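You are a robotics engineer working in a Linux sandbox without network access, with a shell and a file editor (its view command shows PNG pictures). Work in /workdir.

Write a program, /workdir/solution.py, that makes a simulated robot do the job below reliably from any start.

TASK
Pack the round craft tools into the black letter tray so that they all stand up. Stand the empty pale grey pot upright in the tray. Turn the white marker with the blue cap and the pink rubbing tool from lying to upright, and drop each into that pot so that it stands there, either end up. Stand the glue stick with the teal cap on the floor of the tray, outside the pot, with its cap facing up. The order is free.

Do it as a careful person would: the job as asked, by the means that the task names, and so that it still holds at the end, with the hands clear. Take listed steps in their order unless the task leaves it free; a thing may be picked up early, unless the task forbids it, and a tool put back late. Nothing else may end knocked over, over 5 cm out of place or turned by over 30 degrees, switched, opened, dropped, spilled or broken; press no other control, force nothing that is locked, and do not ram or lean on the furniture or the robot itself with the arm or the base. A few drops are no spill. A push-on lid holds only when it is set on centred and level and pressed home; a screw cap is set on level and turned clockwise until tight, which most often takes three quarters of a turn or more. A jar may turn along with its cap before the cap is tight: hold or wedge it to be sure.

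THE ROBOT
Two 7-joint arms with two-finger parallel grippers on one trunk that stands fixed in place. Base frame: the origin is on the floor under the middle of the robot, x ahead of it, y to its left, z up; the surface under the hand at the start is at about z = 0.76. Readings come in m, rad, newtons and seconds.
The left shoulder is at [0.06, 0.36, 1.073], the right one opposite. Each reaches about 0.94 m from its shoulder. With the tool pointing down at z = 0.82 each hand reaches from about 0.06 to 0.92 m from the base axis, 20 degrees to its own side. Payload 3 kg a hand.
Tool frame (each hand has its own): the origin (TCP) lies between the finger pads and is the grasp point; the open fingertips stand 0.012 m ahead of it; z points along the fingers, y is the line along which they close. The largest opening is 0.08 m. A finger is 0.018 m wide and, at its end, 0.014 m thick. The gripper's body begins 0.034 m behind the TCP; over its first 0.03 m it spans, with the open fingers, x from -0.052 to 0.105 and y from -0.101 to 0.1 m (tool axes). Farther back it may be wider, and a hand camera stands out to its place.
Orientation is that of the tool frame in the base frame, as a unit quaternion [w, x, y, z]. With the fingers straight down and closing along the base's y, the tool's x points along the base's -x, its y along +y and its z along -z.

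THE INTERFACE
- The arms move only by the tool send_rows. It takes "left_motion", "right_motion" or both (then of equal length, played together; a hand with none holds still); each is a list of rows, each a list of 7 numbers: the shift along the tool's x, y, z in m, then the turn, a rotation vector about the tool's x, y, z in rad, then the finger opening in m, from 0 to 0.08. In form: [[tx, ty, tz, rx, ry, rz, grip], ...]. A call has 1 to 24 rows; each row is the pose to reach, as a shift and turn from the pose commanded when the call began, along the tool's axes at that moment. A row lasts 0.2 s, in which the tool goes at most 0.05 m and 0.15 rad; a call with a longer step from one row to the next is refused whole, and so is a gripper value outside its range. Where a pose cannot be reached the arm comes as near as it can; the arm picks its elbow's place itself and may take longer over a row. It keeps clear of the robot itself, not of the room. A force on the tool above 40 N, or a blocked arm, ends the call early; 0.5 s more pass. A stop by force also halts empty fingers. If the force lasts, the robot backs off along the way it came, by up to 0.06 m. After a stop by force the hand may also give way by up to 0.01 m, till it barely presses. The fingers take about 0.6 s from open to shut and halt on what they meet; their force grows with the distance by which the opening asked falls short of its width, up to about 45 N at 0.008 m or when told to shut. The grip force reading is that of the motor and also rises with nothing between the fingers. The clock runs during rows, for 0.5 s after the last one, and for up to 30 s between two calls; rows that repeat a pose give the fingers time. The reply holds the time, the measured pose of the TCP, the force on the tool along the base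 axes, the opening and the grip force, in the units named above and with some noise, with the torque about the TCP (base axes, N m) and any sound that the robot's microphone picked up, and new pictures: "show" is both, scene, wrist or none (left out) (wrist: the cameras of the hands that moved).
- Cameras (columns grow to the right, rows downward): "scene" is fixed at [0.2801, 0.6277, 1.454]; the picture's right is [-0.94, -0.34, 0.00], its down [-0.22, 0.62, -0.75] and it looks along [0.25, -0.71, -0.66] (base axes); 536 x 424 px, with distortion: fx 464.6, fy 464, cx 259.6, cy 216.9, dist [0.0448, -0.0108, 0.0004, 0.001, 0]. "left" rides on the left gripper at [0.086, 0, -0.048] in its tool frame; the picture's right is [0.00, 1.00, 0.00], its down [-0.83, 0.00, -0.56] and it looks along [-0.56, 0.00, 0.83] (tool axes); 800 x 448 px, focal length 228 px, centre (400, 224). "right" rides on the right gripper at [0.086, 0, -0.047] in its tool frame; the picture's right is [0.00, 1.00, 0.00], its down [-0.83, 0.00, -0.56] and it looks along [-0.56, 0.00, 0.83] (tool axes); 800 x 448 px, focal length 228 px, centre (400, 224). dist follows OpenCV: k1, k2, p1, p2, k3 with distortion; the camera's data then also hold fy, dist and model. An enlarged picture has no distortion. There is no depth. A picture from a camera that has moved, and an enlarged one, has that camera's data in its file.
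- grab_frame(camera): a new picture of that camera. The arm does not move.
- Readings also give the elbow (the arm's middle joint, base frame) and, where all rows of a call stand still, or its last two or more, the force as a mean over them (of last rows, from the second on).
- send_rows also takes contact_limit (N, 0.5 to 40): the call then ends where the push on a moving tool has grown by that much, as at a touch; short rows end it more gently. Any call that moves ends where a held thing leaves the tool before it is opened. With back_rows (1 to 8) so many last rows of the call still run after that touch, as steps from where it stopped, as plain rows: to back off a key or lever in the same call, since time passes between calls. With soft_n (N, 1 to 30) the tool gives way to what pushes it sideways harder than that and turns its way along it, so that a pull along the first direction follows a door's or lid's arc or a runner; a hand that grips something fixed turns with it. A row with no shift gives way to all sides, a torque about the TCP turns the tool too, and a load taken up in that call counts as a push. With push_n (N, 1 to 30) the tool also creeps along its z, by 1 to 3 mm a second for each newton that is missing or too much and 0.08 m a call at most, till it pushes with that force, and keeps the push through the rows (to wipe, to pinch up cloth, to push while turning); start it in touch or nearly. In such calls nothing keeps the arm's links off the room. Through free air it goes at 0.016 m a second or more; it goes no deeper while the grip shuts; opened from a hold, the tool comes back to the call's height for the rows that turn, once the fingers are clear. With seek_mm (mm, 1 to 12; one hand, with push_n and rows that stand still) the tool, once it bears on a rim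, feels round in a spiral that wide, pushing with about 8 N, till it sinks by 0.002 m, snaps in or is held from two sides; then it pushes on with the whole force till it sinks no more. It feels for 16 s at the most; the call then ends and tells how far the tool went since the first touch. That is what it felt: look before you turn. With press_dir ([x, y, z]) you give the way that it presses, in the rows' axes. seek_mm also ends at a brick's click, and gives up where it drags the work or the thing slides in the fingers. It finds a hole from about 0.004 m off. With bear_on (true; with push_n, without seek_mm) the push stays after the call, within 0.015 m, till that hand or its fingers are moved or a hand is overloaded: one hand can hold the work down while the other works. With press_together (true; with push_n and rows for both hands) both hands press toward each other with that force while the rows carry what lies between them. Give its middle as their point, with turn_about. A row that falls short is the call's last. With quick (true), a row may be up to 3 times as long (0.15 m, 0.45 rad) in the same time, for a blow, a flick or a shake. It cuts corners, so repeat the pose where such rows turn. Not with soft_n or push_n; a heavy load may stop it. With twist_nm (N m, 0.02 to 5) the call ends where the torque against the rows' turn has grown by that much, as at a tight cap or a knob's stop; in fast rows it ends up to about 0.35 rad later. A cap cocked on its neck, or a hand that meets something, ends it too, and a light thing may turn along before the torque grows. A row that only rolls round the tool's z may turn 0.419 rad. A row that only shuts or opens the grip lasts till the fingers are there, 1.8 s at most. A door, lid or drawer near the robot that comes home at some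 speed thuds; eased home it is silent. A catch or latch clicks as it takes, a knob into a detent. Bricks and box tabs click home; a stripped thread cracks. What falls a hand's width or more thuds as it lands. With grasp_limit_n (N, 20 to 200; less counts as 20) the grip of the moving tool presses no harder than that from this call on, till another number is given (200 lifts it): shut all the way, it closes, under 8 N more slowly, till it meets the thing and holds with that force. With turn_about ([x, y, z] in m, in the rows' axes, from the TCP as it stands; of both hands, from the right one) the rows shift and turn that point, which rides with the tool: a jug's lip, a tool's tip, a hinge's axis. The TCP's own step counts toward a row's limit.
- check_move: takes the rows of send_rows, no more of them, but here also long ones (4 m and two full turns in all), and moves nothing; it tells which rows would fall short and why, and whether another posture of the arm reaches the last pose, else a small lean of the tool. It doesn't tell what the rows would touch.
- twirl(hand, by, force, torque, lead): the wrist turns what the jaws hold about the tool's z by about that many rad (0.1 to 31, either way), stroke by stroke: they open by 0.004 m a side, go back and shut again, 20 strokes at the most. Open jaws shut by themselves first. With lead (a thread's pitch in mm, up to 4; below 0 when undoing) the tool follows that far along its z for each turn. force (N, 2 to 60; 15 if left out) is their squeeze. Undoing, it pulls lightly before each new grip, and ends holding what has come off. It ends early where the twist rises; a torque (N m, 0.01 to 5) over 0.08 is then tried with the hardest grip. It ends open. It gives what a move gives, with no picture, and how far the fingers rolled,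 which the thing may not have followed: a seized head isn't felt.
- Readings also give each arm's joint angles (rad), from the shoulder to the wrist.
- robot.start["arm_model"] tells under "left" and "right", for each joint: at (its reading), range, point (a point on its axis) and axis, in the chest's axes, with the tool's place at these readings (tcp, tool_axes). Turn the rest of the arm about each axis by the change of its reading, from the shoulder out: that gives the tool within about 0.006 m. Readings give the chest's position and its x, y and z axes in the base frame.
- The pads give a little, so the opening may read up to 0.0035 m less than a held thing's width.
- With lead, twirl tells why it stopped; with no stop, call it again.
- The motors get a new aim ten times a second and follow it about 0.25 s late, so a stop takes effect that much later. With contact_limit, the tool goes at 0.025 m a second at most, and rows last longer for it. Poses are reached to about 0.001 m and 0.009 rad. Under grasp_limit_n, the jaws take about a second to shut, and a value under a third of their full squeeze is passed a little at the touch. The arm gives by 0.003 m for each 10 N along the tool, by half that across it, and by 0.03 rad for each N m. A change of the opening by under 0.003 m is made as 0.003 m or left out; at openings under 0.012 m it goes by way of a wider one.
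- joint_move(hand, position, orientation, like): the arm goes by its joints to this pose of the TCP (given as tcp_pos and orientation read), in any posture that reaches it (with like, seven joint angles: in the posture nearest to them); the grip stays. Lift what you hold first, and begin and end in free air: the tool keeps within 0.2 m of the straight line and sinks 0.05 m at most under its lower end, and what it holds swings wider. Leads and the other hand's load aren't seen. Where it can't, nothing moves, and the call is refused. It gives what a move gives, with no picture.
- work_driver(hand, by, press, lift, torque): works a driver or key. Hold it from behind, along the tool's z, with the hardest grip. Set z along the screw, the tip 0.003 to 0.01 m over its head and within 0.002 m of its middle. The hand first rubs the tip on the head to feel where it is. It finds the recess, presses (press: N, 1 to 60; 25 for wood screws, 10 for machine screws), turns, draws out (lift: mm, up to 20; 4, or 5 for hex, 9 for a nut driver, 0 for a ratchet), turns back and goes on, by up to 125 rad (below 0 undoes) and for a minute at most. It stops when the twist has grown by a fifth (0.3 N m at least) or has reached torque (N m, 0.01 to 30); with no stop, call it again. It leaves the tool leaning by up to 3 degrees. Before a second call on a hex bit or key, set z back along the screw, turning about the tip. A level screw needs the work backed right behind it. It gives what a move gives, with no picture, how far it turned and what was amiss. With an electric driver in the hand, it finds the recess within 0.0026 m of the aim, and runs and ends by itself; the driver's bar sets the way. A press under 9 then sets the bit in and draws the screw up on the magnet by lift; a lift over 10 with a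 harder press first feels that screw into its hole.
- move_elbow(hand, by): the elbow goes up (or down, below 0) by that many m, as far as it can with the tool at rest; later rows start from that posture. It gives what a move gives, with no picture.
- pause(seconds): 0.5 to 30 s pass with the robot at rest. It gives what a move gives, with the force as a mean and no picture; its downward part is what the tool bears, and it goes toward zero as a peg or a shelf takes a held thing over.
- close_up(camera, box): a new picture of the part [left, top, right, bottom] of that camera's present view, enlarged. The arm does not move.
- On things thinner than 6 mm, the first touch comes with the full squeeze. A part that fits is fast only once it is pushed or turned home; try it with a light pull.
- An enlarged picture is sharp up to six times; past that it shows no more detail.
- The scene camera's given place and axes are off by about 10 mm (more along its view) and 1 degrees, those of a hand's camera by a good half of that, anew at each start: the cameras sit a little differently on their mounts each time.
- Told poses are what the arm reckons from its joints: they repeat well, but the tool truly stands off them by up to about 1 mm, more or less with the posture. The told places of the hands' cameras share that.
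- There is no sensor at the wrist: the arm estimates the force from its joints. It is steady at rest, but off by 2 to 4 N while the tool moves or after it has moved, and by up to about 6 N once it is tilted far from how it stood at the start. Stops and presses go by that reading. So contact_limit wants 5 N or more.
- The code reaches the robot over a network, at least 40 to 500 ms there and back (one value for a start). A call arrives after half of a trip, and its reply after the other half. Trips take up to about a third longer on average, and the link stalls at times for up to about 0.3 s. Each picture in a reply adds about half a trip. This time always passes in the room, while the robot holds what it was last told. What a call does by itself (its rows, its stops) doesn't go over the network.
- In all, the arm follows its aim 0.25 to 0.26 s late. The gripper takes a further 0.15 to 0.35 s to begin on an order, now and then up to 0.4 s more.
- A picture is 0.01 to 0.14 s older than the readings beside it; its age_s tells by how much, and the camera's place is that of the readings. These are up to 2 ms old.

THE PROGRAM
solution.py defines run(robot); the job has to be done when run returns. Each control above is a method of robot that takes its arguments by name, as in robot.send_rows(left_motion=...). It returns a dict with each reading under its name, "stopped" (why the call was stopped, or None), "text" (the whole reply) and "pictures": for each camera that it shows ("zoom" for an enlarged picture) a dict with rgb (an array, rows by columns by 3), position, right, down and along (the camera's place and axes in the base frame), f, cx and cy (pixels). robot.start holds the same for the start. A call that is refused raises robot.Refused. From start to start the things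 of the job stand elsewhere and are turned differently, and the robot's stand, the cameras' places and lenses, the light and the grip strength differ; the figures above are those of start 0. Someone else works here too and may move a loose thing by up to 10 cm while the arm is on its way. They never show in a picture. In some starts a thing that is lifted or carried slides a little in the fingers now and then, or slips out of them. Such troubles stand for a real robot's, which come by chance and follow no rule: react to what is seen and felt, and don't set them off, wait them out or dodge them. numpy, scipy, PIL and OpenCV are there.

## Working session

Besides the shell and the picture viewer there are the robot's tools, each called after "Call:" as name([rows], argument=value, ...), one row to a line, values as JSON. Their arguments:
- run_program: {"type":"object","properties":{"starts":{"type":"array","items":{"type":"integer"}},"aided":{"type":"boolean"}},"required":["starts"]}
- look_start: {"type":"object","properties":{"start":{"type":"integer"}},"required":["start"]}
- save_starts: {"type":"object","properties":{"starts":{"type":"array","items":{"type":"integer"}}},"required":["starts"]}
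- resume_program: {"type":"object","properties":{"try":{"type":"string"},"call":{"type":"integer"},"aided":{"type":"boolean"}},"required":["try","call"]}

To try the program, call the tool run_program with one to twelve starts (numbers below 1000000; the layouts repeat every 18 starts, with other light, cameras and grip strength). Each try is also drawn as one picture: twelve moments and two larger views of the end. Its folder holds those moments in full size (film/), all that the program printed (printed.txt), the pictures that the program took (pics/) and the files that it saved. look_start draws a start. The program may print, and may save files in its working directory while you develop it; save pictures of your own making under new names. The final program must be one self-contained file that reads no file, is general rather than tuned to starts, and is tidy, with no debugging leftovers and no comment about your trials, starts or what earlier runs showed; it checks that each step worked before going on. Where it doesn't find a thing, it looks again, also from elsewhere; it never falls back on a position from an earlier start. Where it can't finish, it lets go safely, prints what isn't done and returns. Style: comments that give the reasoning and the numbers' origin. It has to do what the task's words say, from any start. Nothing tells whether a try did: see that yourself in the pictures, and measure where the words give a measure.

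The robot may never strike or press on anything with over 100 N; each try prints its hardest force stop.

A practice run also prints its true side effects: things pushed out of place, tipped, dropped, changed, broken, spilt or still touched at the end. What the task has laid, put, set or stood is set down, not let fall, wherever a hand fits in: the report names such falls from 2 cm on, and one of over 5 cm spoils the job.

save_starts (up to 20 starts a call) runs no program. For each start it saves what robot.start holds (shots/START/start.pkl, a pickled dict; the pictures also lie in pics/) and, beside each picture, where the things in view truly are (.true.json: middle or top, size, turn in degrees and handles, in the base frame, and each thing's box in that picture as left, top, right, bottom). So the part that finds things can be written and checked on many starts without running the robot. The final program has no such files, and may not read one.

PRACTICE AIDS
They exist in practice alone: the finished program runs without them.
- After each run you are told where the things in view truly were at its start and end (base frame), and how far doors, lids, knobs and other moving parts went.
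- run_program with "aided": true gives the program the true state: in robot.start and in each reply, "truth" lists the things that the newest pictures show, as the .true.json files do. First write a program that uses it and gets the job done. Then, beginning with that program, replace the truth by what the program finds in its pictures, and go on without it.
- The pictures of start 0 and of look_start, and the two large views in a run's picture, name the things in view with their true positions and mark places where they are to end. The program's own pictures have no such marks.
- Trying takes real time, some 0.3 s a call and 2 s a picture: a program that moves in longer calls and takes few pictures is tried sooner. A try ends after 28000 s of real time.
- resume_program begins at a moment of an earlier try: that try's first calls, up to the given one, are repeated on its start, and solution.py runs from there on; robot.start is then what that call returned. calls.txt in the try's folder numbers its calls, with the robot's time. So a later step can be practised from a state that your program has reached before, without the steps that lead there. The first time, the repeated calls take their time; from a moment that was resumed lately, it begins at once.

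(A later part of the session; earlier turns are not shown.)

```bash
cd /workdir && cat src/70_job.py
```

```text
# ------------------------------------------------------------------------------------ the job

# The pot comes first; the short rod before the long one, which would be in the hand's way; the
# glue stick last, so that nothing is carried past it once it stands.
ORDER = (POT, RUBBER, MARKER, GLUE)
MOST_TRIES = 20  # for each thing: enough for many slips, with a nudge or a fresh grip after each

# Where the right hand's camera looks from (x, y, z, yaw, pitch); the left one's are mirrored.
# They cover the work area, and their wide range of yaw separates the mount's six errors.
SURVEY = np.array([(0.42, -0.25, 1.16, 0.0, 0.3), (0.68, 0.05, 1.07, -1.1, 0.2), (0.55, -0.15, 1.06, 0.2, -0.2),
                   (0.74, -0.33, 1.07, 1.6, 0.2), (0.82, -0.12, 1.09, 3.1, 0.55)])

# Things in plain sight score 0.5 to 0.8, half hidden ones 0.4; the best decoys, the teal glue gun
# and the blue tape, reach 0.33. One picture alone gives two thirds as much. A place from which the
# thing is gone scores under 0.1.
PLAIN_SIGHT, FOUND, FOUND_IN_ONE, GLIMPSED = 0.5, 0.37, 0.27, 0.17


class Job:
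    """What is known of the table, and the steps that change it."""

    def __init__(self, robot):
        self.robot = robot
        self.arms = [Arm(robot, 'right'), Arm(robot, 'left')]
        self.things, self.table = {}, None
        self.last_seen = {}  # where things were before they went missing
        self.held = None     # the thing in a hand, in that hand's frame
        self.failed = []     # poses at which a hand had no success, such as by an unseen obstacle
        self.urgent = None   # a thing for whose sake others have been cleared away
        self.fallen = set()  # things that slipped, and have not been set down by hand since
        self.doubted = set()  # things that were put aside because the tray seemed gone
        self.tries = dict.fromkeys(ORDER, 0)
        self.stuck = dict.fromkeys(ORDER, 0)  # how often there was no grip for each thing

    def take(self, arm):
        """Make way for one arm."""
        for other in self.arms:
            if other is not arm:
                other.park()
        return arm

    # ------------------------------------------------------------------------------- looking

    def blockers(self, kind):
        return [self.things[k] for k in (TRAY, POT) if k in self.things and kind not in (k, TRAY)]

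    def identify(self, kind, views):
        """Find a thing in the views, or else forget where it was."""
        expected = self.things.pop(kind, None)
        if expected:
            self.last_seen[kind] = expected.middle
        found = search(kind, views, self.blockers(kind), expected)
        if found and found.score > FOUND and (kind in (TRAY, POT) or sightings(found, views) >= 2):
            self.things[kind] = found
        # Of a rod in the pot little but the top end shows, so a free fit may well pierce the pot's wall.
        pot = self.things.get(POT)
        if kind in RODS and pot and pot.tilt < 0.4 and (kind not in self.things or pierces(found, pot)):
            inside = search_pot(kind, views, pot)
            if inside.score > (0.7 * found.score if kind in self.things else GLIMPSED) and sightings(inside, views):
                self.things[kind] = inside

    def sweep(self, arm, scatter):
        """Pictures of the whole work area, from places scattered about the usual ones."""
        self.take(arm).grip(0.08)
        views = []
        for x, y, z, yaw, pitch in SURVEY + scatter * RANDOM.uniform(-1, 1, SURVEY.shape) * [1, 1, 0, 3, 0]:
            arm.swing(camera_pose((x, -arm.side * y, z), -arm.side * yaw, pitch))
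            views.append(arm.look())
        return views

    def survey(self):
        """Calibrate both cameras, find everything and map the table."""
        for scatter in (0.0, 0.05, 0.08):
            sweeps = [(arm, self.sweep(arm, scatter)) for arm in self.arms[::-1]]
            if not all([calibrate(arm.camera, views) for arm, views in sweeps]):
                continue
            views = [view for _, views in sweeps for view in views]
            tray = search(TRAY, views)
            if tray.score < PLAIN_SIGHT:
                views += self.look_around(tray.middle)
            for kind in (TRAY,) + ORDER:
                self.identify(kind, views)
            if TRAY in self.things:
                self.table = TableMap(views, list(self.things.values()))
                return True
        return False

    def viewpoints(self, place):
        """An arm, and four poses within its reach from which it sees a place: well apart, as nearly
        above it as that allows, and never quite the same ones. The middle of the picture's free part
        lies 0.35 rad ahead of the fingers' direction."""
        ring = heading(RANDOM.uniform(0, np.pi) + full_turn(7))
        offsets = np.vstack([np.zeros(3), 0.12 * ring, 0.21 * ring, 0.3 * ring]).repeat(3, axis=0)
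        turns = np.resize([0.0, 1.2, -1.2], len(offsets))
        options = []
        for arm in self.arms:
            poses = np.array([camera_pose(place * LEVEL + offset + (TABLE + 0.3) * UP, yaw,
                                          0.35 + np.arctan(offset @ heading(yaw) / 0.3))
                              for offset, yaw in zip(offsets, bearing(place - arm.shoulder) + turns)])
            costs = 0.5 * arm.solve(poses)[1] + 5 * norm(offsets) + 0.15 * np.abs(turns) + (poses[:, 4] > 0.8)
            four = spread_out(offsets, costs, 4, 0.11)
            options.append((costs[four].sum() + norm(place - arm.pose[:3]), arm, poses[four]))
        return min(options, key=lambda option: option[0])[1:]

    def look_around(self, place):
        """Four pictures of a place. On the way the fingers open, out of the camera's sight."""
        arm, poses = self.viewpoints(place)
        views = []
        for pose in poses:
            if not views or arm.move(pose):
                self.take(arm).swing(pose)
            views.append(arm.look())
            arm.opening = 0.08
        return views

    def inspect(self, place, kind=None):
        """Look at a place, and bring up to date all that is missing or should be in sight there, and
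        in any case the thing `kind`. What stands in the pot shows only from nearly above."""
        views = self.look_around(place)
        self.follow_tray(views)
        for other in ORDER:
            known, sight = self.things.get(other), 0.08 if other in RODS and self.is_done(other) else 0.2
            if other is kind or not known or norm((known.middle - place) * LEVEL) < sight:
                self.identify(other, views)

    def follow_tray(self, views):
        """Notice if the tray was moved. A slightly better fit is only glare or a cut-off view."""
        tray = self.things[TRAY]
        agreement, weight = evidence(TRAY, tray.middle, tray.axis, views, ())
        if weight[0] < 1 or agreement[0] > 0.5 * weight[0]:  # in its true place it agrees by 0.6 to 0.7
            return
        middles = tray.middle + RANDOM.uniform(-0.12, 0.12, (3000, 3)) * LEVEL
        axes = heading(bearing(tray.axis) + RANDOM.normal(0, 0.3, 3000))
        now = refine(TRAY, middles, axes, lambda m, a: score(TRAY, m, a, views, ()), ON_A_LEVEL, 0.02, rounds=12)
        if now.score > max(FOUND, agreement[0] / (weight[0] + 0.5) + 0.1) and now.distance_to(tray) > 0.008:
            self.things[TRAY] = now
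            self.doubted.clear()

    @staticmethod
    def recheck(thing, view, blockers, spread):
        """Where a thing is by one more picture: as it was if that shows little of it, None if it is gone."""
        agreement, weight = evidence(thing.kind, thing.middle, thing.axis, [view], blockers)
        now = track(thing, [view], blockers, spread)
        if now.score > max(FOUND_IN_ONE, agreement[0] / (weight[0] + 0.5) + min(0.1, 5 * now.distance_to(thing))):
            return now
        return thing if agreement[0] > GLIMPSED * weight[0] or weight[0] < 0.3 else None

    def misses_tray(self, view, kind):
        """Whether the tray seems gone from under a held thing. Half hidden by that, it still scores 0.1
        to 0.4, and a place beside it about 0. Such a picture can mislead, so it is heeded only once."""
        tray = self.things[TRAY]
        if kind in self.doubted or score(TRAY, tray.middle, tray.axis, [view], ())[0] > 0.08:
            return False
        self.doubted.add(kind)
        return True

    def find(self, kind):
        """Look for a missing thing: in the pot and tray if it was near them, then all over the table."""
        last_seen = self.last_seen.get(kind, np.inf)
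        places = [self.things[k].middle for k in (POT, TRAY) if k in self.things]
        for place in sorted(places, key=lambda place: norm(place - last_seen)):
            if kind not in self.things and norm(place - last_seen) < 0.3:
                self.inspect(place)
        for arm in self.arms:
            if kind not in self.things:
                guess = search(kind, self.sweep(arm, 0.06), self.blockers(kind))
                if guess:
                    self.inspect(guess.middle)

    def is_done(self, kind):
        thing, pot = self.things.get(kind), self.things.get(POT)
        if not thing or TRAY not in self.things:
            return False
        if kind in RODS:
            return bool(pot) and is_in_pot(thing, pot)
        foot = thing.at(0.0)
        return (thing.tilt < 0.1 and depth_in_tray(self.things[TRAY], foot) > kind.radius and foot[2] < TABLE + 0.012
                and kind not in self.fallen and not (kind is GLUE and pot and is_in_pot(thing, pot)))

    # ------------------------------------------------------------------------------ handling

    def approach(self, arm, kind, pose, opening):
        """Close in on a thing from above, looking at it on the way. Gives the pose as corrected by the
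        looks, or None if the thing isn't where it was or something is in the way."""
        if abs(self.take(arm).width - opening) > 0.003:
            arm.grip(opening)
        arm.opening = float(opening)
        if arm.swing(shifted(pose, 0.11 * UP)):
            self.failed.append(pose)
            return None
        # Each look is followed by a step down: to where the tips are still over a standing thing,
        # then nearly all the way. The last look comes just before the fingers get there.
        for height, step, limit in [(0.04, 0.02, 10), (0.006, 0.005, 8), (0.0, 0.0015, 6)]:
            was = self.things[kind]
            now = self.recheck(was, arm.look(), self.blockers(kind), 0.006)
            if not now or norm(now.middle - was.middle) > 0.012:
                return None
            turn = wrap(bearing(now.axis) - bearing(was.axis)) * was.lies
            lever = Rotation.from_rotvec(turn * UP).apply(pose[:3] - was.middle)
            pose, self.things[kind] = np.r_[now.middle + lever, pose[3] + turn, pose[4:]], now
            over = shifted(pose, UP * (arm.pose[2] - pose[2]))
            if arm.move(over, shifted(pose, height * UP), step=step, contact_limit=limit):
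                if arm.pose[2] > pose[2] + 0.005:
                    self.failed.append(pose)
                    return None
                arm.rise(0.0015)  # the tips touch the table: they must be free to move
                break
        return pose

    def pick(self, arm, hold):
        """Grip a thing. Gives how it sits in the hand, or None if the fingers didn't get it."""
        kind = hold.held.kind
        pose = self.approach(arm, kind, hold.pose, hold.opening)
        if pose is None:
            return None
        if arm.grip(0.0) or arm.width < 0.0025 or abs(arm.width - grip_width(kind)) > 0.005:
            self.failed.append(pose)
            arm.grip(hold.opening)
            return None
        missed_by = (pose - arm.pose)[:3] @ tool_axes(pose) * [1, 0, 1]
        return Thing(kind, hold.held.middle + missed_by, hold.held.axis)

    def holding(self, arm):
        """Fingers that have lost their thing close all the way."""
        return self.held is not None and bool(arm.width > 0.0025)

    def lower(self, arm, goal, hanging=False):
        """Lower the held thing until it rests or, if it is to be let go hanging, to the goal; tells
        whether it got there. The force reading wanders by some newtons, so a touch well above the
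        goal has to come twice to count."""
        over = shifted(goal, UP * (arm.pose[2] - goal[2]))
        arm.move(over, step=0.02)
        for limit, near_enough in [(5, 0.004), (8, 0.012)]:
            stopped = (arm.move(shifted(goal, 0.012 * UP), step=0.005, contact_limit=limit + 1)
                       or arm.move(shifted(goal, UP * (0.0 if hanging else -0.01)), step=0.0015, contact_limit=limit))
            if not self.holding(arm):
                return False
            if not stopped or arm.pose[2] < goal[2] + near_enough:
                return True
            arm.rise(0.005)
        self.failed.append(goal)
        arm.move(over, step=0.01)
        return False

    def deliver(self, arm, final):
        """Carry the held thing to its place, or aside, and lower it there; tells whether that
        worked. If it has slid on the way, or the pot under it was moved, the rest is planned anew."""
        kind = self.held.kind
        into_pot = final and kind in RODS
        for _ in range(4):
            if not self.holding(arm):
                break
            planner, held = self.carrier(arm), self.held
            poses, costs = planner.places(held, final)
            costs = costs[self.arms.index(arm)] + 0.05 * np.abs(poses[:, 3] - arm.pose[3])
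            if np.isinf(costs.min()):
                break
            goal = poses[costs.argmin()]
            if arm.move(*planner.carry_path(arm, held, goal), step=0.035):
                if self.holding(arm) and norm((goal - arm.pose)[:2]) < 0.06:  # the goal is at fault, not the way
                    self.failed.append(goal)
                continue
            view = arm.look()
            self.held = measure_in_hand(held, view, self.blockers(kind))
            change = self.held.distance_to(held)
            if into_pot:
                pot = self.recheck(self.things[POT], view, [self.held.out_of(arm.pose)], 0.05)
                if not pot:
                    break
                if pot.distance_to(self.things[POT]) > 0.008:
                    self.things[POT], change = pot, np.inf
            elif final and self.misses_tray(view, kind):
                break
            slide = tool_axes(goal) @ (self.held.middle - held.middle)
            if change < 0.008 and self.lower(arm, shifted(goal, -slide), hanging=into_pot):
                return True
        return False

    def transfer(self, arm, hold, final):
        """Pick a thing up, set it down in its place or aside, and see how things stand then."""
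        kind, balked = hold.held.kind, False
        self.held = self.pick(arm, hold)
        if self.held:
            source = arm.pose
            for rod in RODS:  # what stands in the pot goes along with it, and is found again afterwards
                if kind is POT and self.is_done(rod):
                    self.last_seen[rod] = self.things.pop(rod).middle
            arm.rise(0.03, step=0.01)
            if self.holding(arm):
                self.held = measure_in_hand(self.held, arm.look(), self.blockers(kind))
            placed = final and self.deliver(arm, True)
            balked = final and not placed and self.holding(arm)
            placed = placed or self.deliver(arm, False)
            if not placed and self.holding(arm):  # nowhere else will do: back where it came from
                arm.move(*self.carrier(arm).carry_path(arm, self.held, source), step=0.035)
                self.lower(arm, source)
            if placed and kind is self.urgent:
                self.urgent = None
            self.fallen = self.fallen - {kind} if self.holding(arm) else self.fallen | {kind}
            self.things[kind], self.held = self.held.out_of(arm.pose), None
            arm.grip(release_opening(kind))
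        arm.rise(0.05, step=0.012)
        self.inspect(self.things[kind].middle, kind)
        if balked:  # the tray or the pot may not be where it was
            self.inspect(self.things[TRAY].middle)

    def straighten(self, kind):
        """Stand a rod up again whose foot has skidded across the pot: it then leans by 0.5 to 0.6 rad,
        with its middle near the pot's. As it stands even so, two tries will do."""
        for _ in range(2):
            if kind in RODS and self.is_done(kind):
                rod, pot = self.things[kind], self.things[POT]
                skidded = abs(rod.axis[2]) < np.cos(0.47) and norm((rod.middle - pot.middle) * LEVEL) < 0.013
                choice = skidded and self.planner(kind).choose(final=True)
                if choice:
                    self.transfer(*choice)

    def planner(self, kind):
        return Planner(kind, self.things, self.arms, self.table, self.failed)

    def carrier(self, arm):
        """A planner for the held thing, from where the hand now has it."""
        self.things[self.held.kind] = self.held.out_of(arm.pose)
        return self.planner(self.held.kind)

    def nudge(self, kind):
        """Push or roll a thing toward the open; tells whether there was a way to try that."""
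        thing, plan = self.things[kind], self.planner(kind).nudge()
        if not plan:
            return False
        arm, pose, stroke, on_top = plan
        if self.approach(arm, kind, pose, 0.0) is not None:
            arm.stroke(stroke, pressing=on_top)
        arm.rise(0.05, step=0.012)
        self.inspect(thing.middle + stroke / 2, kind)
        if kind in self.things and (self.things[kind].middle - thing.middle) @ unit(stroke) < 0.003:
            self.failed += [pose, pose]
        return True

    def clear_beside(self, kind):
        """Put a thing's nearest neighbour aside; tells whether there was one that could be."""
        thing = self.things[kind]
        neighbours = [other for other in self.things.values() if other.kind not in (kind, TRAY)
                      and not (other.kind in RODS and self.is_done(other.kind))]
        for other in sorted(neighbours, key=lambda other: norm(other.middle - thing.middle)):
            choice = norm(other.middle - thing.middle) < 0.2 and self.planner(other.kind).choose(final=False)
            if choice:
                self.urgent = kind
                self.transfer(*choice)
                return True
        return False

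    def make_room(self, kind):
        """Free a thing that no grip gets at. Nudges disturb the least, so a few of them come first.
        Where nothing helps, as down in the pot, it may only have been seen wrongly."""
        self.stuck[kind] += 1
        remedies = [self.nudge, self.clear_beside][::1 if self.stuck[kind] % 4 else -1]
        in_pot = kind in RODS and pierces(self.things[kind], self.things[POT])
        if in_pot or not any(remedy(kind) for remedy in remedies):
            self.tries[kind] += 5
            self.inspect(self.things[kind].middle, kind)

    def advance(self, todo):
        """Do one step for the first thing: pack it, look for it, or get it out to where it can be
        gripped properly. If it is hemmed in on the table, packing the next ones may free it."""
        for kind in todo:
            if kind not in self.things:
                break
            if kind in RODS and POT in todo:
                continue
            planner, thing = self.planner(kind), self.things[kind]
            choice = planner.choose(final=True)
            if choice:
                self.tries[kind] += 1
                self.transfer(*choice)
                return self.straighten(kind)
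            if planner.grips(thing, awkward=False) or depth_in_tray(self.things[TRAY], thing.middle) > 0:
                break
        else:
            kind = todo[0]
        self.tries[kind] += 1
        if kind not in self.things:
            self.find(kind)
            self.tries[kind] += 0 if kind in self.things else 6
            return None
        choice = self.planner(kind).choose(final=False)
        return self.transfer(*choice) if choice else self.make_room(kind)

    def todo(self):
        pot_stands = POT in self.things and self.things[POT].tilt < 0.1
        todo = [kind for kind in ORDER if not self.is_done(kind) and self.tries[kind] < MOST_TRIES
                and (pot_stands or kind not in RODS)]
        return [self.urgent] if self.urgent in todo else todo

    def pack(self):
        if not self.survey():
            return
        while self.todo():
            self.advance(self.todo())
            if not self.todo() and POT in self.things:  # a last look, into the pot
                self.inspect(self.things[POT].middle)

    def finish(self):
        """Set down whatever is still held, take the hands away and tell what is left undone."""
        for arm in self.arms:
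            if arm.opening == 0 and self.holding(arm):
                arm.move(shifted(arm.pose, UP * (TABLE - arm.pose[2])), step=0.003, contact_limit=6)
                arm.grip(release_opening(self.held.kind))
            arm.park()
        undone = [kind.name for kind in ORDER if not self.is_done(kind)]
        print('Not standing in place: ' + ', '.join(undone) + '.' if undone else 'All four things stand in the tray.')


def run(robot):
    job = Job(robot)
    try:
        job.pack()
    except robot.Refused as refusal:
        print('The robot refused a move:', refusal)
    job.finish()
```

```bash
cd /workdir && cat src/60_plan.py
```

```text
# ----------------------------------------------------------------------------------- planning
# Grips and places are chosen by cost. The weights only rank possible choices: a joint near its
# limit costs 1, and so does a hand that all but touches something.

PAD_REACH, PAD_HALF = 0.012, 0.009  # a pad's extent ahead of the TCP, and to either side

# How a rod may be held in the pot: its foot's offset from the middle, toward its lean and square to
# that, and the lean. At 0.175 rad it is sure to tip that way, and has not far to go to the rim. The
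# foot is never behind the middle, from where it would fall right across the pot and skid down.
STANCES = [(0.005, 0.0, 0.175), (0.0, 0.0, 0.175), (0.002, 0.008, 0.175), (0.002, -0.008, 0.175),
           (0.0, 0.016, 0.175), (0.0, -0.016, 0.175), (0.0, 0.020, 0.07), (0.0, -0.020, 0.07)]
YAW_STEP = np.radians(15)

# How far from its foot a thing is best gripped. The marker and the rubbing tool then reach the
# pot's floor with the hand over the rim; the glue stick's cap stays clear of the palm.
GRIP_AT = {POT: 0.081, RUBBER: 0.082, MARKER: 0.113, GLUE: 0.082}


def grip_width(kind):
    """What the opening reads on a thing; flat pads on the pot's curved wall read 1.5 mm more."""
    return POT_WALL + 0.0015 if kind is POT else 2 * kind.radius


def release_opening(kind):
    """Wide enough to rise without brushing the thing; the glue stick topples at a mere touch."""
    return grip_width(kind) + (0.013 if kind in RODS else 0.024)


def hand_room(poses, opening, points, boxes=slice(None)):
    """The distance from the hand to the nearest of the points, for many poses; 0.05 m at most."""
    boxes = hand_boxes(opening)[boxes].astype(np.float32)
    room = np.full(len(poses), 0.05)
    for i, (pose, axes) in enumerate(zip(poses, tool_axes(poses))):
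        local = ((points - pose[:3]) @ axes).astype(np.float32)
        local = local[((local > boxes.min((0, 1)) - 0.03) & (local < boxes.max((0, 1)) + 0.03)).all(1), None]
        if len(local):
            room[i] = min(0.05, norm(np.maximum(np.maximum(boxes[:, 0] - local, local - boxes[:, 1]), 0)).min())
    return room


def tightness(room, least=0.002, ample=0.03):
    return np.where(room > least, ramp(room, ample, 0.0) ** 2, np.inf)


def with_undersides(points):
    """Obstacles for a hand that comes from above, which can't get below an overhang."""
    lower = np.vstack([points - UP * drop for drop in (0.0, 0.02, 0.04)])
    lower = lower[lower[:, 2] >= TABLE]
    return lower[np.unique(np.round(lower / [0.004, 0.004, 0.008]), axis=0, return_index=True)[1]]


@dataclass
class Hold:
    """A way to grip a thing, and how the thing then sits in the tool frame."""
    pose: np.ndarray
    opening: float
    held: Thing
    cost: float


def grip_styles(thing, awkward):
    """Where and how a thing may be gripped, as (slope, distance from the foot, lift, cost). The fingers
    close across its axis and point toward its foot, at the angle `slope` to it; the TCP is `lift`
    over the axis. With 53 degrees a lying rod is picked at 37 degrees of pitch and stood up at -53,
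    and the camera clears the table both times."""
    kind, usual = thing.kind, GRIP_AT[thing.kind]
    if kind is POT and thing.tilt < 0.4:  # too wide, so its wall is pinched; higher up if it holds a rod
        return [(0, usual, 0.0, 0.0), (0, kind.length - 0.003, 0.0, 0.5)]
    if kind is POT:  # lying, only its very rim can be
        return [(slope, kind.length - depth, 0.0, 30 * (0.009 - depth))
                for slope in (0, 40, 46, 53) for depth in (0.009, 0.006, 0.003)]
    styles = [(slope, usual - back, 0.0, cost + 15 * back)
              for slope, cost in [(0, 0.0), (53, 0.05), (45, 0.2)] + awkward * [(70, 0.3), (90, 0.3)]
              for back in [0.0] + awkward * [0.012, 0.03, 0.05, 0.07] if slope or not back]
    if kind is RUBBER and not thing.lies:  # down in the pot, only the fingertips get at it
        styles += [(slope, usual + more, 0.012, 0.1) for slope in (25, 35) for more in (0.0, 0.006, 0.012)]
    return styles


def holds(thing, awkward):
    """Ways to grip a thing. The awkward ones are for a thing that fell into a tight place: anywhere
    along it, from either end, with the hand rolled or the fingers barely open."""
    kind, length = thing.kind, thing.kind.length
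    side, up = across(thing.axis)
    ends = [1, -1] if kind is MARKER or (awkward and kind is not POT) else [1]
    walls = np.array([1, -1]) * (POT.radius - POT_WALL / 2) if kind is POT else [0]
    found = []
    for (slope, reach, lift, cost), spin, end in product(grip_styles(thing, awkward), full_turn(36), ends):
        slope, top, inward = np.radians(slope), end * thing.axis, np.sin(spin) * side - np.cos(spin) * up
        x, z = -np.sin(slope) * top - np.cos(slope) * inward, np.sin(slope) * inward - np.cos(slope) * top
        y = np.cross(z, x)
        yaw, pitch, roll = tool_angles(np.column_stack([x, y, z]))
        along = length / 2 + end * (reach - length / 2)
        if not -0.95 < pitch < 0.9 or abs(roll) > (0.55 if awkward else 0.15) or (kind is RUBBER and along < 0.045):
            continue
        for wall, spare in product(walls, [0.012, 0.004] if awkward or lift else [0.012]):
            opening = round(grip_width(kind) + 2 * spare, 3)
            # On a lying rod the fingertips stop 1 mm short of its underside, but go 6 mm below its axis.
            tips = PAD_REACH * abs(z[2]) + PAD_HALF * abs(x[2]) + (opening / 2 + 0.014) * abs(y[2])
            height = max(lift, thing.lies * (tips - max(kind.radius - 0.001, 0.006)))
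            bite = PAD_REACH * np.sin(slope) + PAD_HALF * np.cos(slope) - height * norm(top * LEVEL)
            if bite > (0.0015 if awkward else 0.004):
                pose = np.r_[thing.at(along) + wall * y + height * UP, yaw, pitch, roll]
                held = thing.into(pose)
                held.middle[1] = -wall  # the closing fingers centre it
                own_cost = cost + abs(roll) + 40 * (0.012 - spare) + ramp(bite, 0.004, 0.0)
                found.append(Hold(pose, opening, held, own_cost))
    return found


def foot_first(held):
    """A held thing with the end that points away from the hand taken for its foot."""
    return Thing(held.kind, held.middle, -np.sign(held.axis[0] + held.axis[2]) * held.axis)


def poses_holding(held, along, places, lean):
    """Tool poses, at every yaw, that bring a point of a held thing's axis to each of the places,
    with the axis leaning from upright by `lean` toward the hand."""
    x, y, z = FINGERS_DOWN @ held.axis
    yaws = YAW_STEP * np.arange(-16, 17)
    poses = np.zeros((len(places), len(yaws), 6))
    poses[..., 3], poses[..., 4] = yaws, lean - np.arctan2(x, z)
    poses[..., 5] = np.arctan2(y, z) if z > 0.9 else 0.0
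    poses = poses.reshape(-1, 6)
    poses[:, :3] = np.repeat(places, len(yaws), axis=0) - tool_axes(poses) @ held.at(along)
    return poses, np.repeat(np.arange(len(places)), len(yaws))


def spread_out(points, costs, count, apart):
    """The indices of the cheapest points that lie some way apart."""
    chosen = []
    while len(chosen) < count and np.isfinite(costs).any():
        chosen.append(costs.argmin())
        costs = np.where(norm(points - points[chosen[-1]]) > apart, costs, np.inf)
    return np.array(chosen, int)


def is_in_pot(thing, pot):
    """Whether a thing stands on the floor of the upright pot. Its foot is fitted to about 0.01 m."""
    return (pot.tilt < 0.15 and norm((thing.middle - pot.middle) * LEVEL) < POT.radius
            and thing.ends[:, 2].min() < pot.at(0.02)[2] and not thing.lies)


class Planner:
    """Plans the moving of one thing among the others as they now stand."""

    def __init__(self, kind, things, arms, table, failed):
        self.kind, self.arms, self.table, self.failed = kind, arms, table, failed
        self.thing, self.tray, self.pot = things[kind], things[TRAY], things.get(POT)
        self.others = [thing for thing in things.values() if thing.kind is not kind]
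        self.fixed = np.vstack([thing.surface() for thing in self.others])
        self.obstacles = with_undersides(self.fixed)
        self.heights = table.heights(self.fixed)
        if self.pot in self.others:  # its mouth is no free space to pass through
            mouth = norm((table.GRID - self.pot.middle) * LEVEL) < POT.radius
            self.heights[mouth] = self.heights[mouth].clip(self.pot.ends[:, 2].max())
        self.to_others = table.distance_to(self.heights > TABLE + 0.002)
        # How bad it would be to lose the thing over each cell, bare table being 1: beside something
        # tall it has to go high, in the tray it is hard to pick up, near the edge it may roll off.
        to_tall = table.distance_to(self.heights > TABLE + 0.03) - kind.radius
        outside = depth_in_tray(self.tray, table.GRID) < 0
        self.risk = (3 - 2 * outside + 5 * ramp(to_tall, 0.05, 0.015) + 1.5 * ramp(table.to_clutter, 0.03, 0.0)
                     + outside * (6 * ramp(table.to_edge, 0.1, 0.03) + 50 * (table.to_edge == 0)))

    def pose_costs(self, poses, opening):
        """For each arm, what it costs to have the hand at each pose."""
        body = np.vstack([box_points(box, 0.03) for box in hand_boxes(0.0)[6:]])
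        body = carried(body, poses)
        height = body[..., 2] - TABLE
        over_clutter = (self.table.to_clutter[self.table.cells(body)] == 0) * ramp(height, 0.045, 0.02)
        cost = tightness(height.min(1) - TRAY_FLOOR, ample=0.015) + 0.5 * over_clutter.max(1)
        cost += tightness(hand_room(poses, opening, self.obstacles))
        failures = sum(ramp(norm((poses - pose)[:, :3]) + 0.05 * turn_between(pose, poses), 0.03, 0.01)
                       for pose in self.failed)
        cost += np.where(failures < 2, failures, np.inf)
        costs, possible = np.full((len(self.arms), len(poses)), np.inf), np.isfinite(cost)
        for row, arm in zip(costs, self.arms if possible.any() else []):
            _, strain, balls = arm.solve(poses[possible])
            room = np.minimum(cKDTree(self.fixed).query(balls)[0], balls[..., 2] - TABLE) - BALL_RADII
            row[possible] = (cost[possible] + np.where(strain < 2, strain, np.inf) + tightness(room.min(1))
                             + 0.02 * np.abs(poses[possible, 3]) + 0.3 * norm((poses[possible, :3] - arm.shoulder) * LEVEL))
        return costs

    def routes(self, end):
        """The bends of two-legged ways to a place, and their risks."""
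        start = self.thing.middle
        bends = (start + end) / 2 * LEVEL + table_grid((-0.24, 0.25), (-0.24, 0.25), 0.03, 0.0).reshape(-1, 3)
        share, risk = np.linspace(0, 1, 30)[:, None, None], 0
        for point in (start * LEVEL, end * LEVEL):
            risk = risk + self.risk[self.table.cells(point + share * (bends - point))].mean(0) * norm(bends - point)
        return bends, risk

    def best_spots(self, spots, costs, count, apart):
        """A few of the cheapest spots, counting the risk of the way there."""
        few = spread_out(spots, costs, 60, 0.65 * apart)
        spots, costs = spots[few], costs[few] + [self.routes(spot)[1].min() for spot in spots[few]]
        few = spread_out(spots, costs, count, apart)
        return spots[few], costs[few]

    @cached_property
    def tray_spots(self):
        """Free places on the tray's floor. Not over the table's edge, where the tray might tip, and
        with room about them: 0.02 m for the pot, more for the hand beside the glue stick."""
        inside = depth_in_tray(self.tray, self.table.GRID) > 0
        ample = 0.03 if self.kind is POT else 0.08
        costs = 2 * tightness(self.to_others[inside] - self.kind.radius, 0.018, ample)
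        costs += 2 * ramp(self.table.to_edge[inside], 0.07, 0.0)
        return self.best_spots(self.table.GRID[inside] + TRAY_FLOOR * UP, costs, 10, 0.028)

    @cached_property
    def table_spots(self):
        """Free places on the bare table; by choice in reach of both arms, with room all round."""
        to_bounds = np.minimum(self.table.to_clutter, self.table.to_edge)
        free = (to_bounds > 0.04) & (self.to_others > 0.08) & (depth_in_tray(self.tray, self.table.GRID) < 0)
        room, spots = np.minimum(self.to_others - 0.09, to_bounds)[free], self.table.GRID[free]
        remote = ramp(np.abs(spots[:, 1]), 0.15, 0.45) + 6 * ramp(norm(spots * LEVEL), 0.65, 0.95)
        return self.best_spots(spots, 3 * ramp(room, 0.11, 0.0) + remote, 8, 0.06)

    def pot_poses(self, held):
        """Poses that hold a rod in the pot, and their costs. It is let go 5 mm over the floor, or as
        much higher as keeps the TCP over the rim."""
        held, pot = foot_first(held), self.pot
        gripped_at = self.kind.length / 2 - held.middle @ held.axis
        height = max(POT_WALL + 0.005, POT.length + 0.003 - gripped_at)
        poses, costs = [], []
        for ahead, aside, lean in STANCES:
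            centred = poses_holding(held, 0.0, pot.at(height)[None], lean)[0]
            poses += list(shifted(centred, ahead * heading(centred[:, 3]) + aside * heading(centred[:, 3] + np.pi / 2)))
            costs += [20 * (abs(aside) - ahead) + 0.1 if height < 0.035 else np.inf] * len(centred)
        poses = np.array(poses)
        spine = carried(held.at(np.linspace(0, POT.length - height, 9)), poses)
        to_wall = POT.radius - POT_WALL - self.kind.radius - norm((spine - pot.middle) * LEVEL).max(1)
        costs = costs + 0.5 * tightness(to_wall, 0.002, 0.012)
        for other in self.others:  # the foot has to get down past the other rod
            if other.kind in RODS and pierces(other, pot):
                way_down = spine[:, :1] + np.linspace(0, 0.12, 9)[:, None] * UP
                gap = cKDTree(other.surface()).query(np.hstack([spine, way_down]))[0].min(1) - self.kind.radius
                costs += 2 * ramp(gap, 0.008, -0.004)
        return poses, costs

    def tray_poses(self, held):
        """Poses that stand a held thing in the tray, and their costs."""
        spots, costs = self.tray_spots
        poses, spot = poses_holding(held, 0.0, spots, 0.0)
        return poses, costs[spot]

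    def resting_poses(self, held):
        """Poses that lay or stand a held thing on the table spots. With them, each one's spot and
        attitude: 0 to 23 for the direction in which the thing lies, 24 if it stands."""
        spots, kind = self.table_spots[0], self.kind
        lying, spot = poses_holding(foot_first(held), kind.length / 2, spots + kind.radius * UP, np.pi / 2)
        attitude = np.round(bearing(tool_axes(lying) @ held.axis) / YAW_STEP).astype(int) % 24
        if kind in RODS:
            return lying, (spot, attitude)
        standing = poses_holding(held, 0.0, spots, 0.0)[0]
        return np.vstack([lying, standing]), (np.tile(spot, 2), np.r_[attitude, np.full_like(spot, 24)])

    @cached_property
    def aside_costs(self):
        """What each spot and attitude costs, with the packing from there by whichever arm can do it."""
        costs = np.full((len(self.table_spots[0]), 25), 10.0)  # as if for a place from which none can
        lying, standing = (holds(Thing(self.kind, np.zeros(3), axis), awkward=False) for axis in (np.eye(3)[0], UP))
        for hold in [hold for hold in lying if hold.cost < 0.1] + standing[:1]:
            poses, rests = self.resting_poses(hold.held)
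            onward = self.pose_costs(poses, hold.opening) + self.places(hold.held, True)[1].min(1, keepdims=True)
            np.minimum.at(costs, rests, np.where(np.abs(poses[:, 4]) < 0.9, onward.min(0) + hold.cost, np.inf))
        costs[:, :24] += 1  # what lies may roll
        return costs + self.table_spots[1][:, None]

    def places(self, held, final):
        """Poses at which to let a held thing go, and what each costs each arm."""
        if not final:
            poses, rests = self.resting_poses(held)
            costs = self.aside_costs[rests]
        else:
            poses, costs = self.pot_poses(held) if self.kind in RODS else self.tray_poses(held)
        fit = np.isfinite(costs) & (np.abs(poses[:, 4]) < 1.05)  # steeper, the wrist would come down to the table
        if not fit.any():
            return np.zeros((1, 6)), np.full((len(self.arms), 1), np.inf)
        return poses[fit], costs[fit] + self.pose_costs(poses[fit], release_opening(self.kind))

    def grips(self, thing, awkward):
        """The possible grips as (cost, arm, hold), the cheapest first."""
        ways = [Hold(hold.pose + turn * np.eye(6)[3], hold.opening, hold.held, hold.cost)
                for hold in holds(thing, awkward) for turn in (-2 * np.pi, 0, 2 * np.pi)
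                if abs(hold.pose[3] + turn) < 4.6]  # about as far as the wrist turns
        found = []
        for opening in {hold.opening for hold in ways}:
            alike = [hold for hold in ways if hold.opening == opening]
            poses = np.array([hold.pose for hold in alike])
            costs = self.pose_costs(poses, opening) + [hold.cost for hold in alike]
            costs += tightness(hand_room(poses, opening, thing.surface(), slice(6, None)), ample=0.008)
            found += [(costs[a, h], self.arms[a], alike[h]) for a, h in np.argwhere(np.isfinite(costs))]
        return sorted(found, key=lambda grip: grip[0])

    def choose(self, final):
        """The best (arm, hold, final) for taking the thing to its final place, or aside; or None."""
        lowest, best, known = np.inf, None, {}
        for cost, arm, hold in self.grips(self.thing, awkward=not final):
            if cost >= lowest:
                break
            seat = (*np.round(hold.held.middle / 0.008), *np.round(hold.held.axis / 0.05))
            if seat not in known:  # grips that hold the thing alike share their places
                known[seat] = self.places(hold.held, final)
            poses, costs = known[seat]
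            cost += (costs[self.arms.index(arm)] + 0.05 * np.abs(poses[:, 3] - hold.pose[3])).min()
            if cost < lowest:
                lowest, best = cost, (arm, hold, final)
        return best

    def nudge_worth(self, shift):
        """What it is worth to move the lying thing: the room it gains, and more if a grip then fits."""
        thing, kind = self.thing, self.kind
        to_drop = np.where(depth_in_tray(self.tray, self.table.GRID) < 0, self.table.to_edge, np.inf)
        free = np.minimum(self.to_others, to_drop).clip(max=0.11)  # half the hand's length is all it takes
        spine, probe = thing.at(np.linspace(0, kind.length, 7)), max(norm(shift), 0.02)  # spans several cells
        before, after = (free[self.table.cells(spine + step * unit(shift))] for step in (0, probe))
        if not thing.lies or after.min() < min(kind.radius, before.min()) - 0.006:
            return 0.0
        slope = (after - before).mean() / probe
        freed = all(self.grips(Thing(kind, thing.middle + shift + error * unit(shift), thing.axis), awkward=True)
                    for error in (-0.003, 0.003))
        return norm(shift) * slope * (slope > 0.25) + 0.05 * freed

    def nudge(self):
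        """For a lying thing that no grip gets at: (arm, pose, stroke, on top) with which the shut
        fingertips move it toward free space; or None. They push it from behind or, with no room for
        that, roll it from on top. It then goes half as far as they do, back along their ends, so
        that stroke is short; only the rubbing tool, which can't roll, is dragged all the way."""
        thing, kind = self.thing, self.kind
        # Each style: how far behind the axis and how high over it the tips start, the gain, the stroke.
        styles = [(kind.radius + PAD_HALF + 0.004, 0.005 - min(kind.radius, 0.012), gain, gain + 0.004)
                  for gain in (0.02, 0.04, 0.06)]
        if kind is RUBBER:
            styles += [(behind, kind.radius + 0.002, 0.03 + behind, 0.035) for behind in (-0.006, -0.002, 0.002)]
        else:
            styles += [(gain - PAD_HALF + 0.001, kind.radius + 0.002, gain, 2 * gain)
                       for gain in (0.002, 0.005, 0.008, 0.011, 0.014)]
        ways = []
        for (behind, height, gain, stroke), way in product(styles, across(thing.axis)[0] * [[1], [-1]]):
            worth, on_top = self.nudge_worth(gain * way), height > kind.radius
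            dragging = on_top and kind is RUBBER
            pitches = 0.3 * (np.arange(-1, 2) if on_top and not dragging else np.arange(-3, 4))
            for share, turn, pitch in product((0.4, 0.55, 0.7, 0.85) if worth else (), np.pi * np.arange(-2, 3), pitches):
                pose = np.r_[thing.at(share * kind.length) - behind * way + height * UP, bearing(way) + turn, pitch, 0]
                axes = tool_axes(pose)
                edge = -np.sign(axes[2, 0].round(6)) * PAD_HALF * axes[:, 0]  # of pitched tips, the lower one
                pose[:3] -= PAD_REACH * axes[:, 2] + edge * (1 if dragging else UP)
                cost = abs(pitch) + abs(share - 0.55) + 2 * dragging - 2 * np.log(worth)  # a drag often slips off
                ways.append((cost, pose, stroke * way, on_top))
        if not ways:
            return None
        own_costs, poses, strokes, on_top = (np.array(column) for column in zip(*ways))
        costs = own_costs + np.mean([self.pose_costs(shifted(poses, share * strokes), 0.0)
                                     for share in (0.0, 0.5, 1.0)], axis=0)
        arm, best = np.unravel_index(costs.argmin(), costs.shape)
        return (self.arms[arm], poses[best], strokes[best], on_top[best]) if np.isfinite(costs.min()) else None

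    def low_path(self, first, last, held, bend, timing):
        """Poses that take a held thing from one pose by a bend to over another, as low as what lies
        below allows, so that a slip does little harm: 0.03 m over the table, 0.025 m over anything else.
        `timing` tells when the yaw changes, and when the pitch; both are done 0.08 m before the end."""
        hand = np.vstack([box_points(box, 0.02) for box in hand_boxes(grip_width(self.kind))])
        load = np.vstack([hand, held.surface(0.012)])
        heights = cv2.dilate(self.heights, cv2.getStructuringElement(cv2.MORPH_ELLIPSE, (7, 7)))
        heights = np.maximum(heights, TABLE + 0.005 + 0.01 * (self.table.to_clutter < 0.015))
        corners = np.array([held.out_of(first).middle, bend, held.out_of(last).middle]) * LEVEL
        marks = np.r_[0, np.cumsum(norm(np.diff(corners, axis=0)) + 1e-6)]
        gone, turned = np.linspace(0, marks[-1], 120), max(marks[-1] - 0.08, marks[-1] / 2)
        spans = {'early': (0, min(0.1, turned)), 'evenly': (0, turned), 'late': (max(0, turned - 0.1), turned)}
        yawed, pitched = (ramp(gone, *spans[when]) for when in timing)
        path = np.c_[np.zeros((len(gone), 3)), first[3:] + np.c_[yawed, pitched, pitched] * (last - first)[3:]]
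        path[:, :3] = interpolate(gone, marks, corners) - tool_axes(path) @ held.middle * LEVEL
        points = carried(load, path)
        needed = (heights[self.table.cells(points)] + 0.025 - points[..., 2]).max(1)
        # Rows of 0.02 m are slow enough that a dropped thing doesn't roll far.
        rows = np.r_[0, np.cumsum(np.maximum(norm(np.diff(path[:, :3], axis=0)) / 0.02,
                                             turn_between(path[:-1], path[1:]) / 0.11) + 1e-6)]
        path[:, 2] = (needed - 0.025 * np.maximum(np.abs(rows - rows[:, None]) - 0.5, 0)).max(1)
        return interpolate(np.linspace(0, rows[-1], int(rows[-1]) + 2), rows, path)

    def carry_path(self, arm, held, goal):
        """The way to over `goal` with the least risk and strain. By choice, what lies stays lying until near."""
        bends, risks = self.routes(held.out_of(goal).middle)
        yawing, pitching = {'evenly': 0, 'late': 0.02, 'early': 0.02}, {'late': 0, 'evenly': 0.1, 'early': 0.12}
        options = [(risks[i] + yawing[timing[0]] + pitching[timing[1]], i, timing)
                   for i in spread_out(bends, risks, 8, 0.07) for timing in product(yawing, pitching)]
        lowest, best = np.inf, None
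        for cost, i, timing in sorted(options):
            if cost < lowest - 0.05:
                path = self.low_path(arm.pose, goal, held, bends[i], timing)
                cost += 0.5 * arm.solve(path[::2])[1].mean()
                if cost < lowest:
                    lowest, best = cost, path
        return best
```

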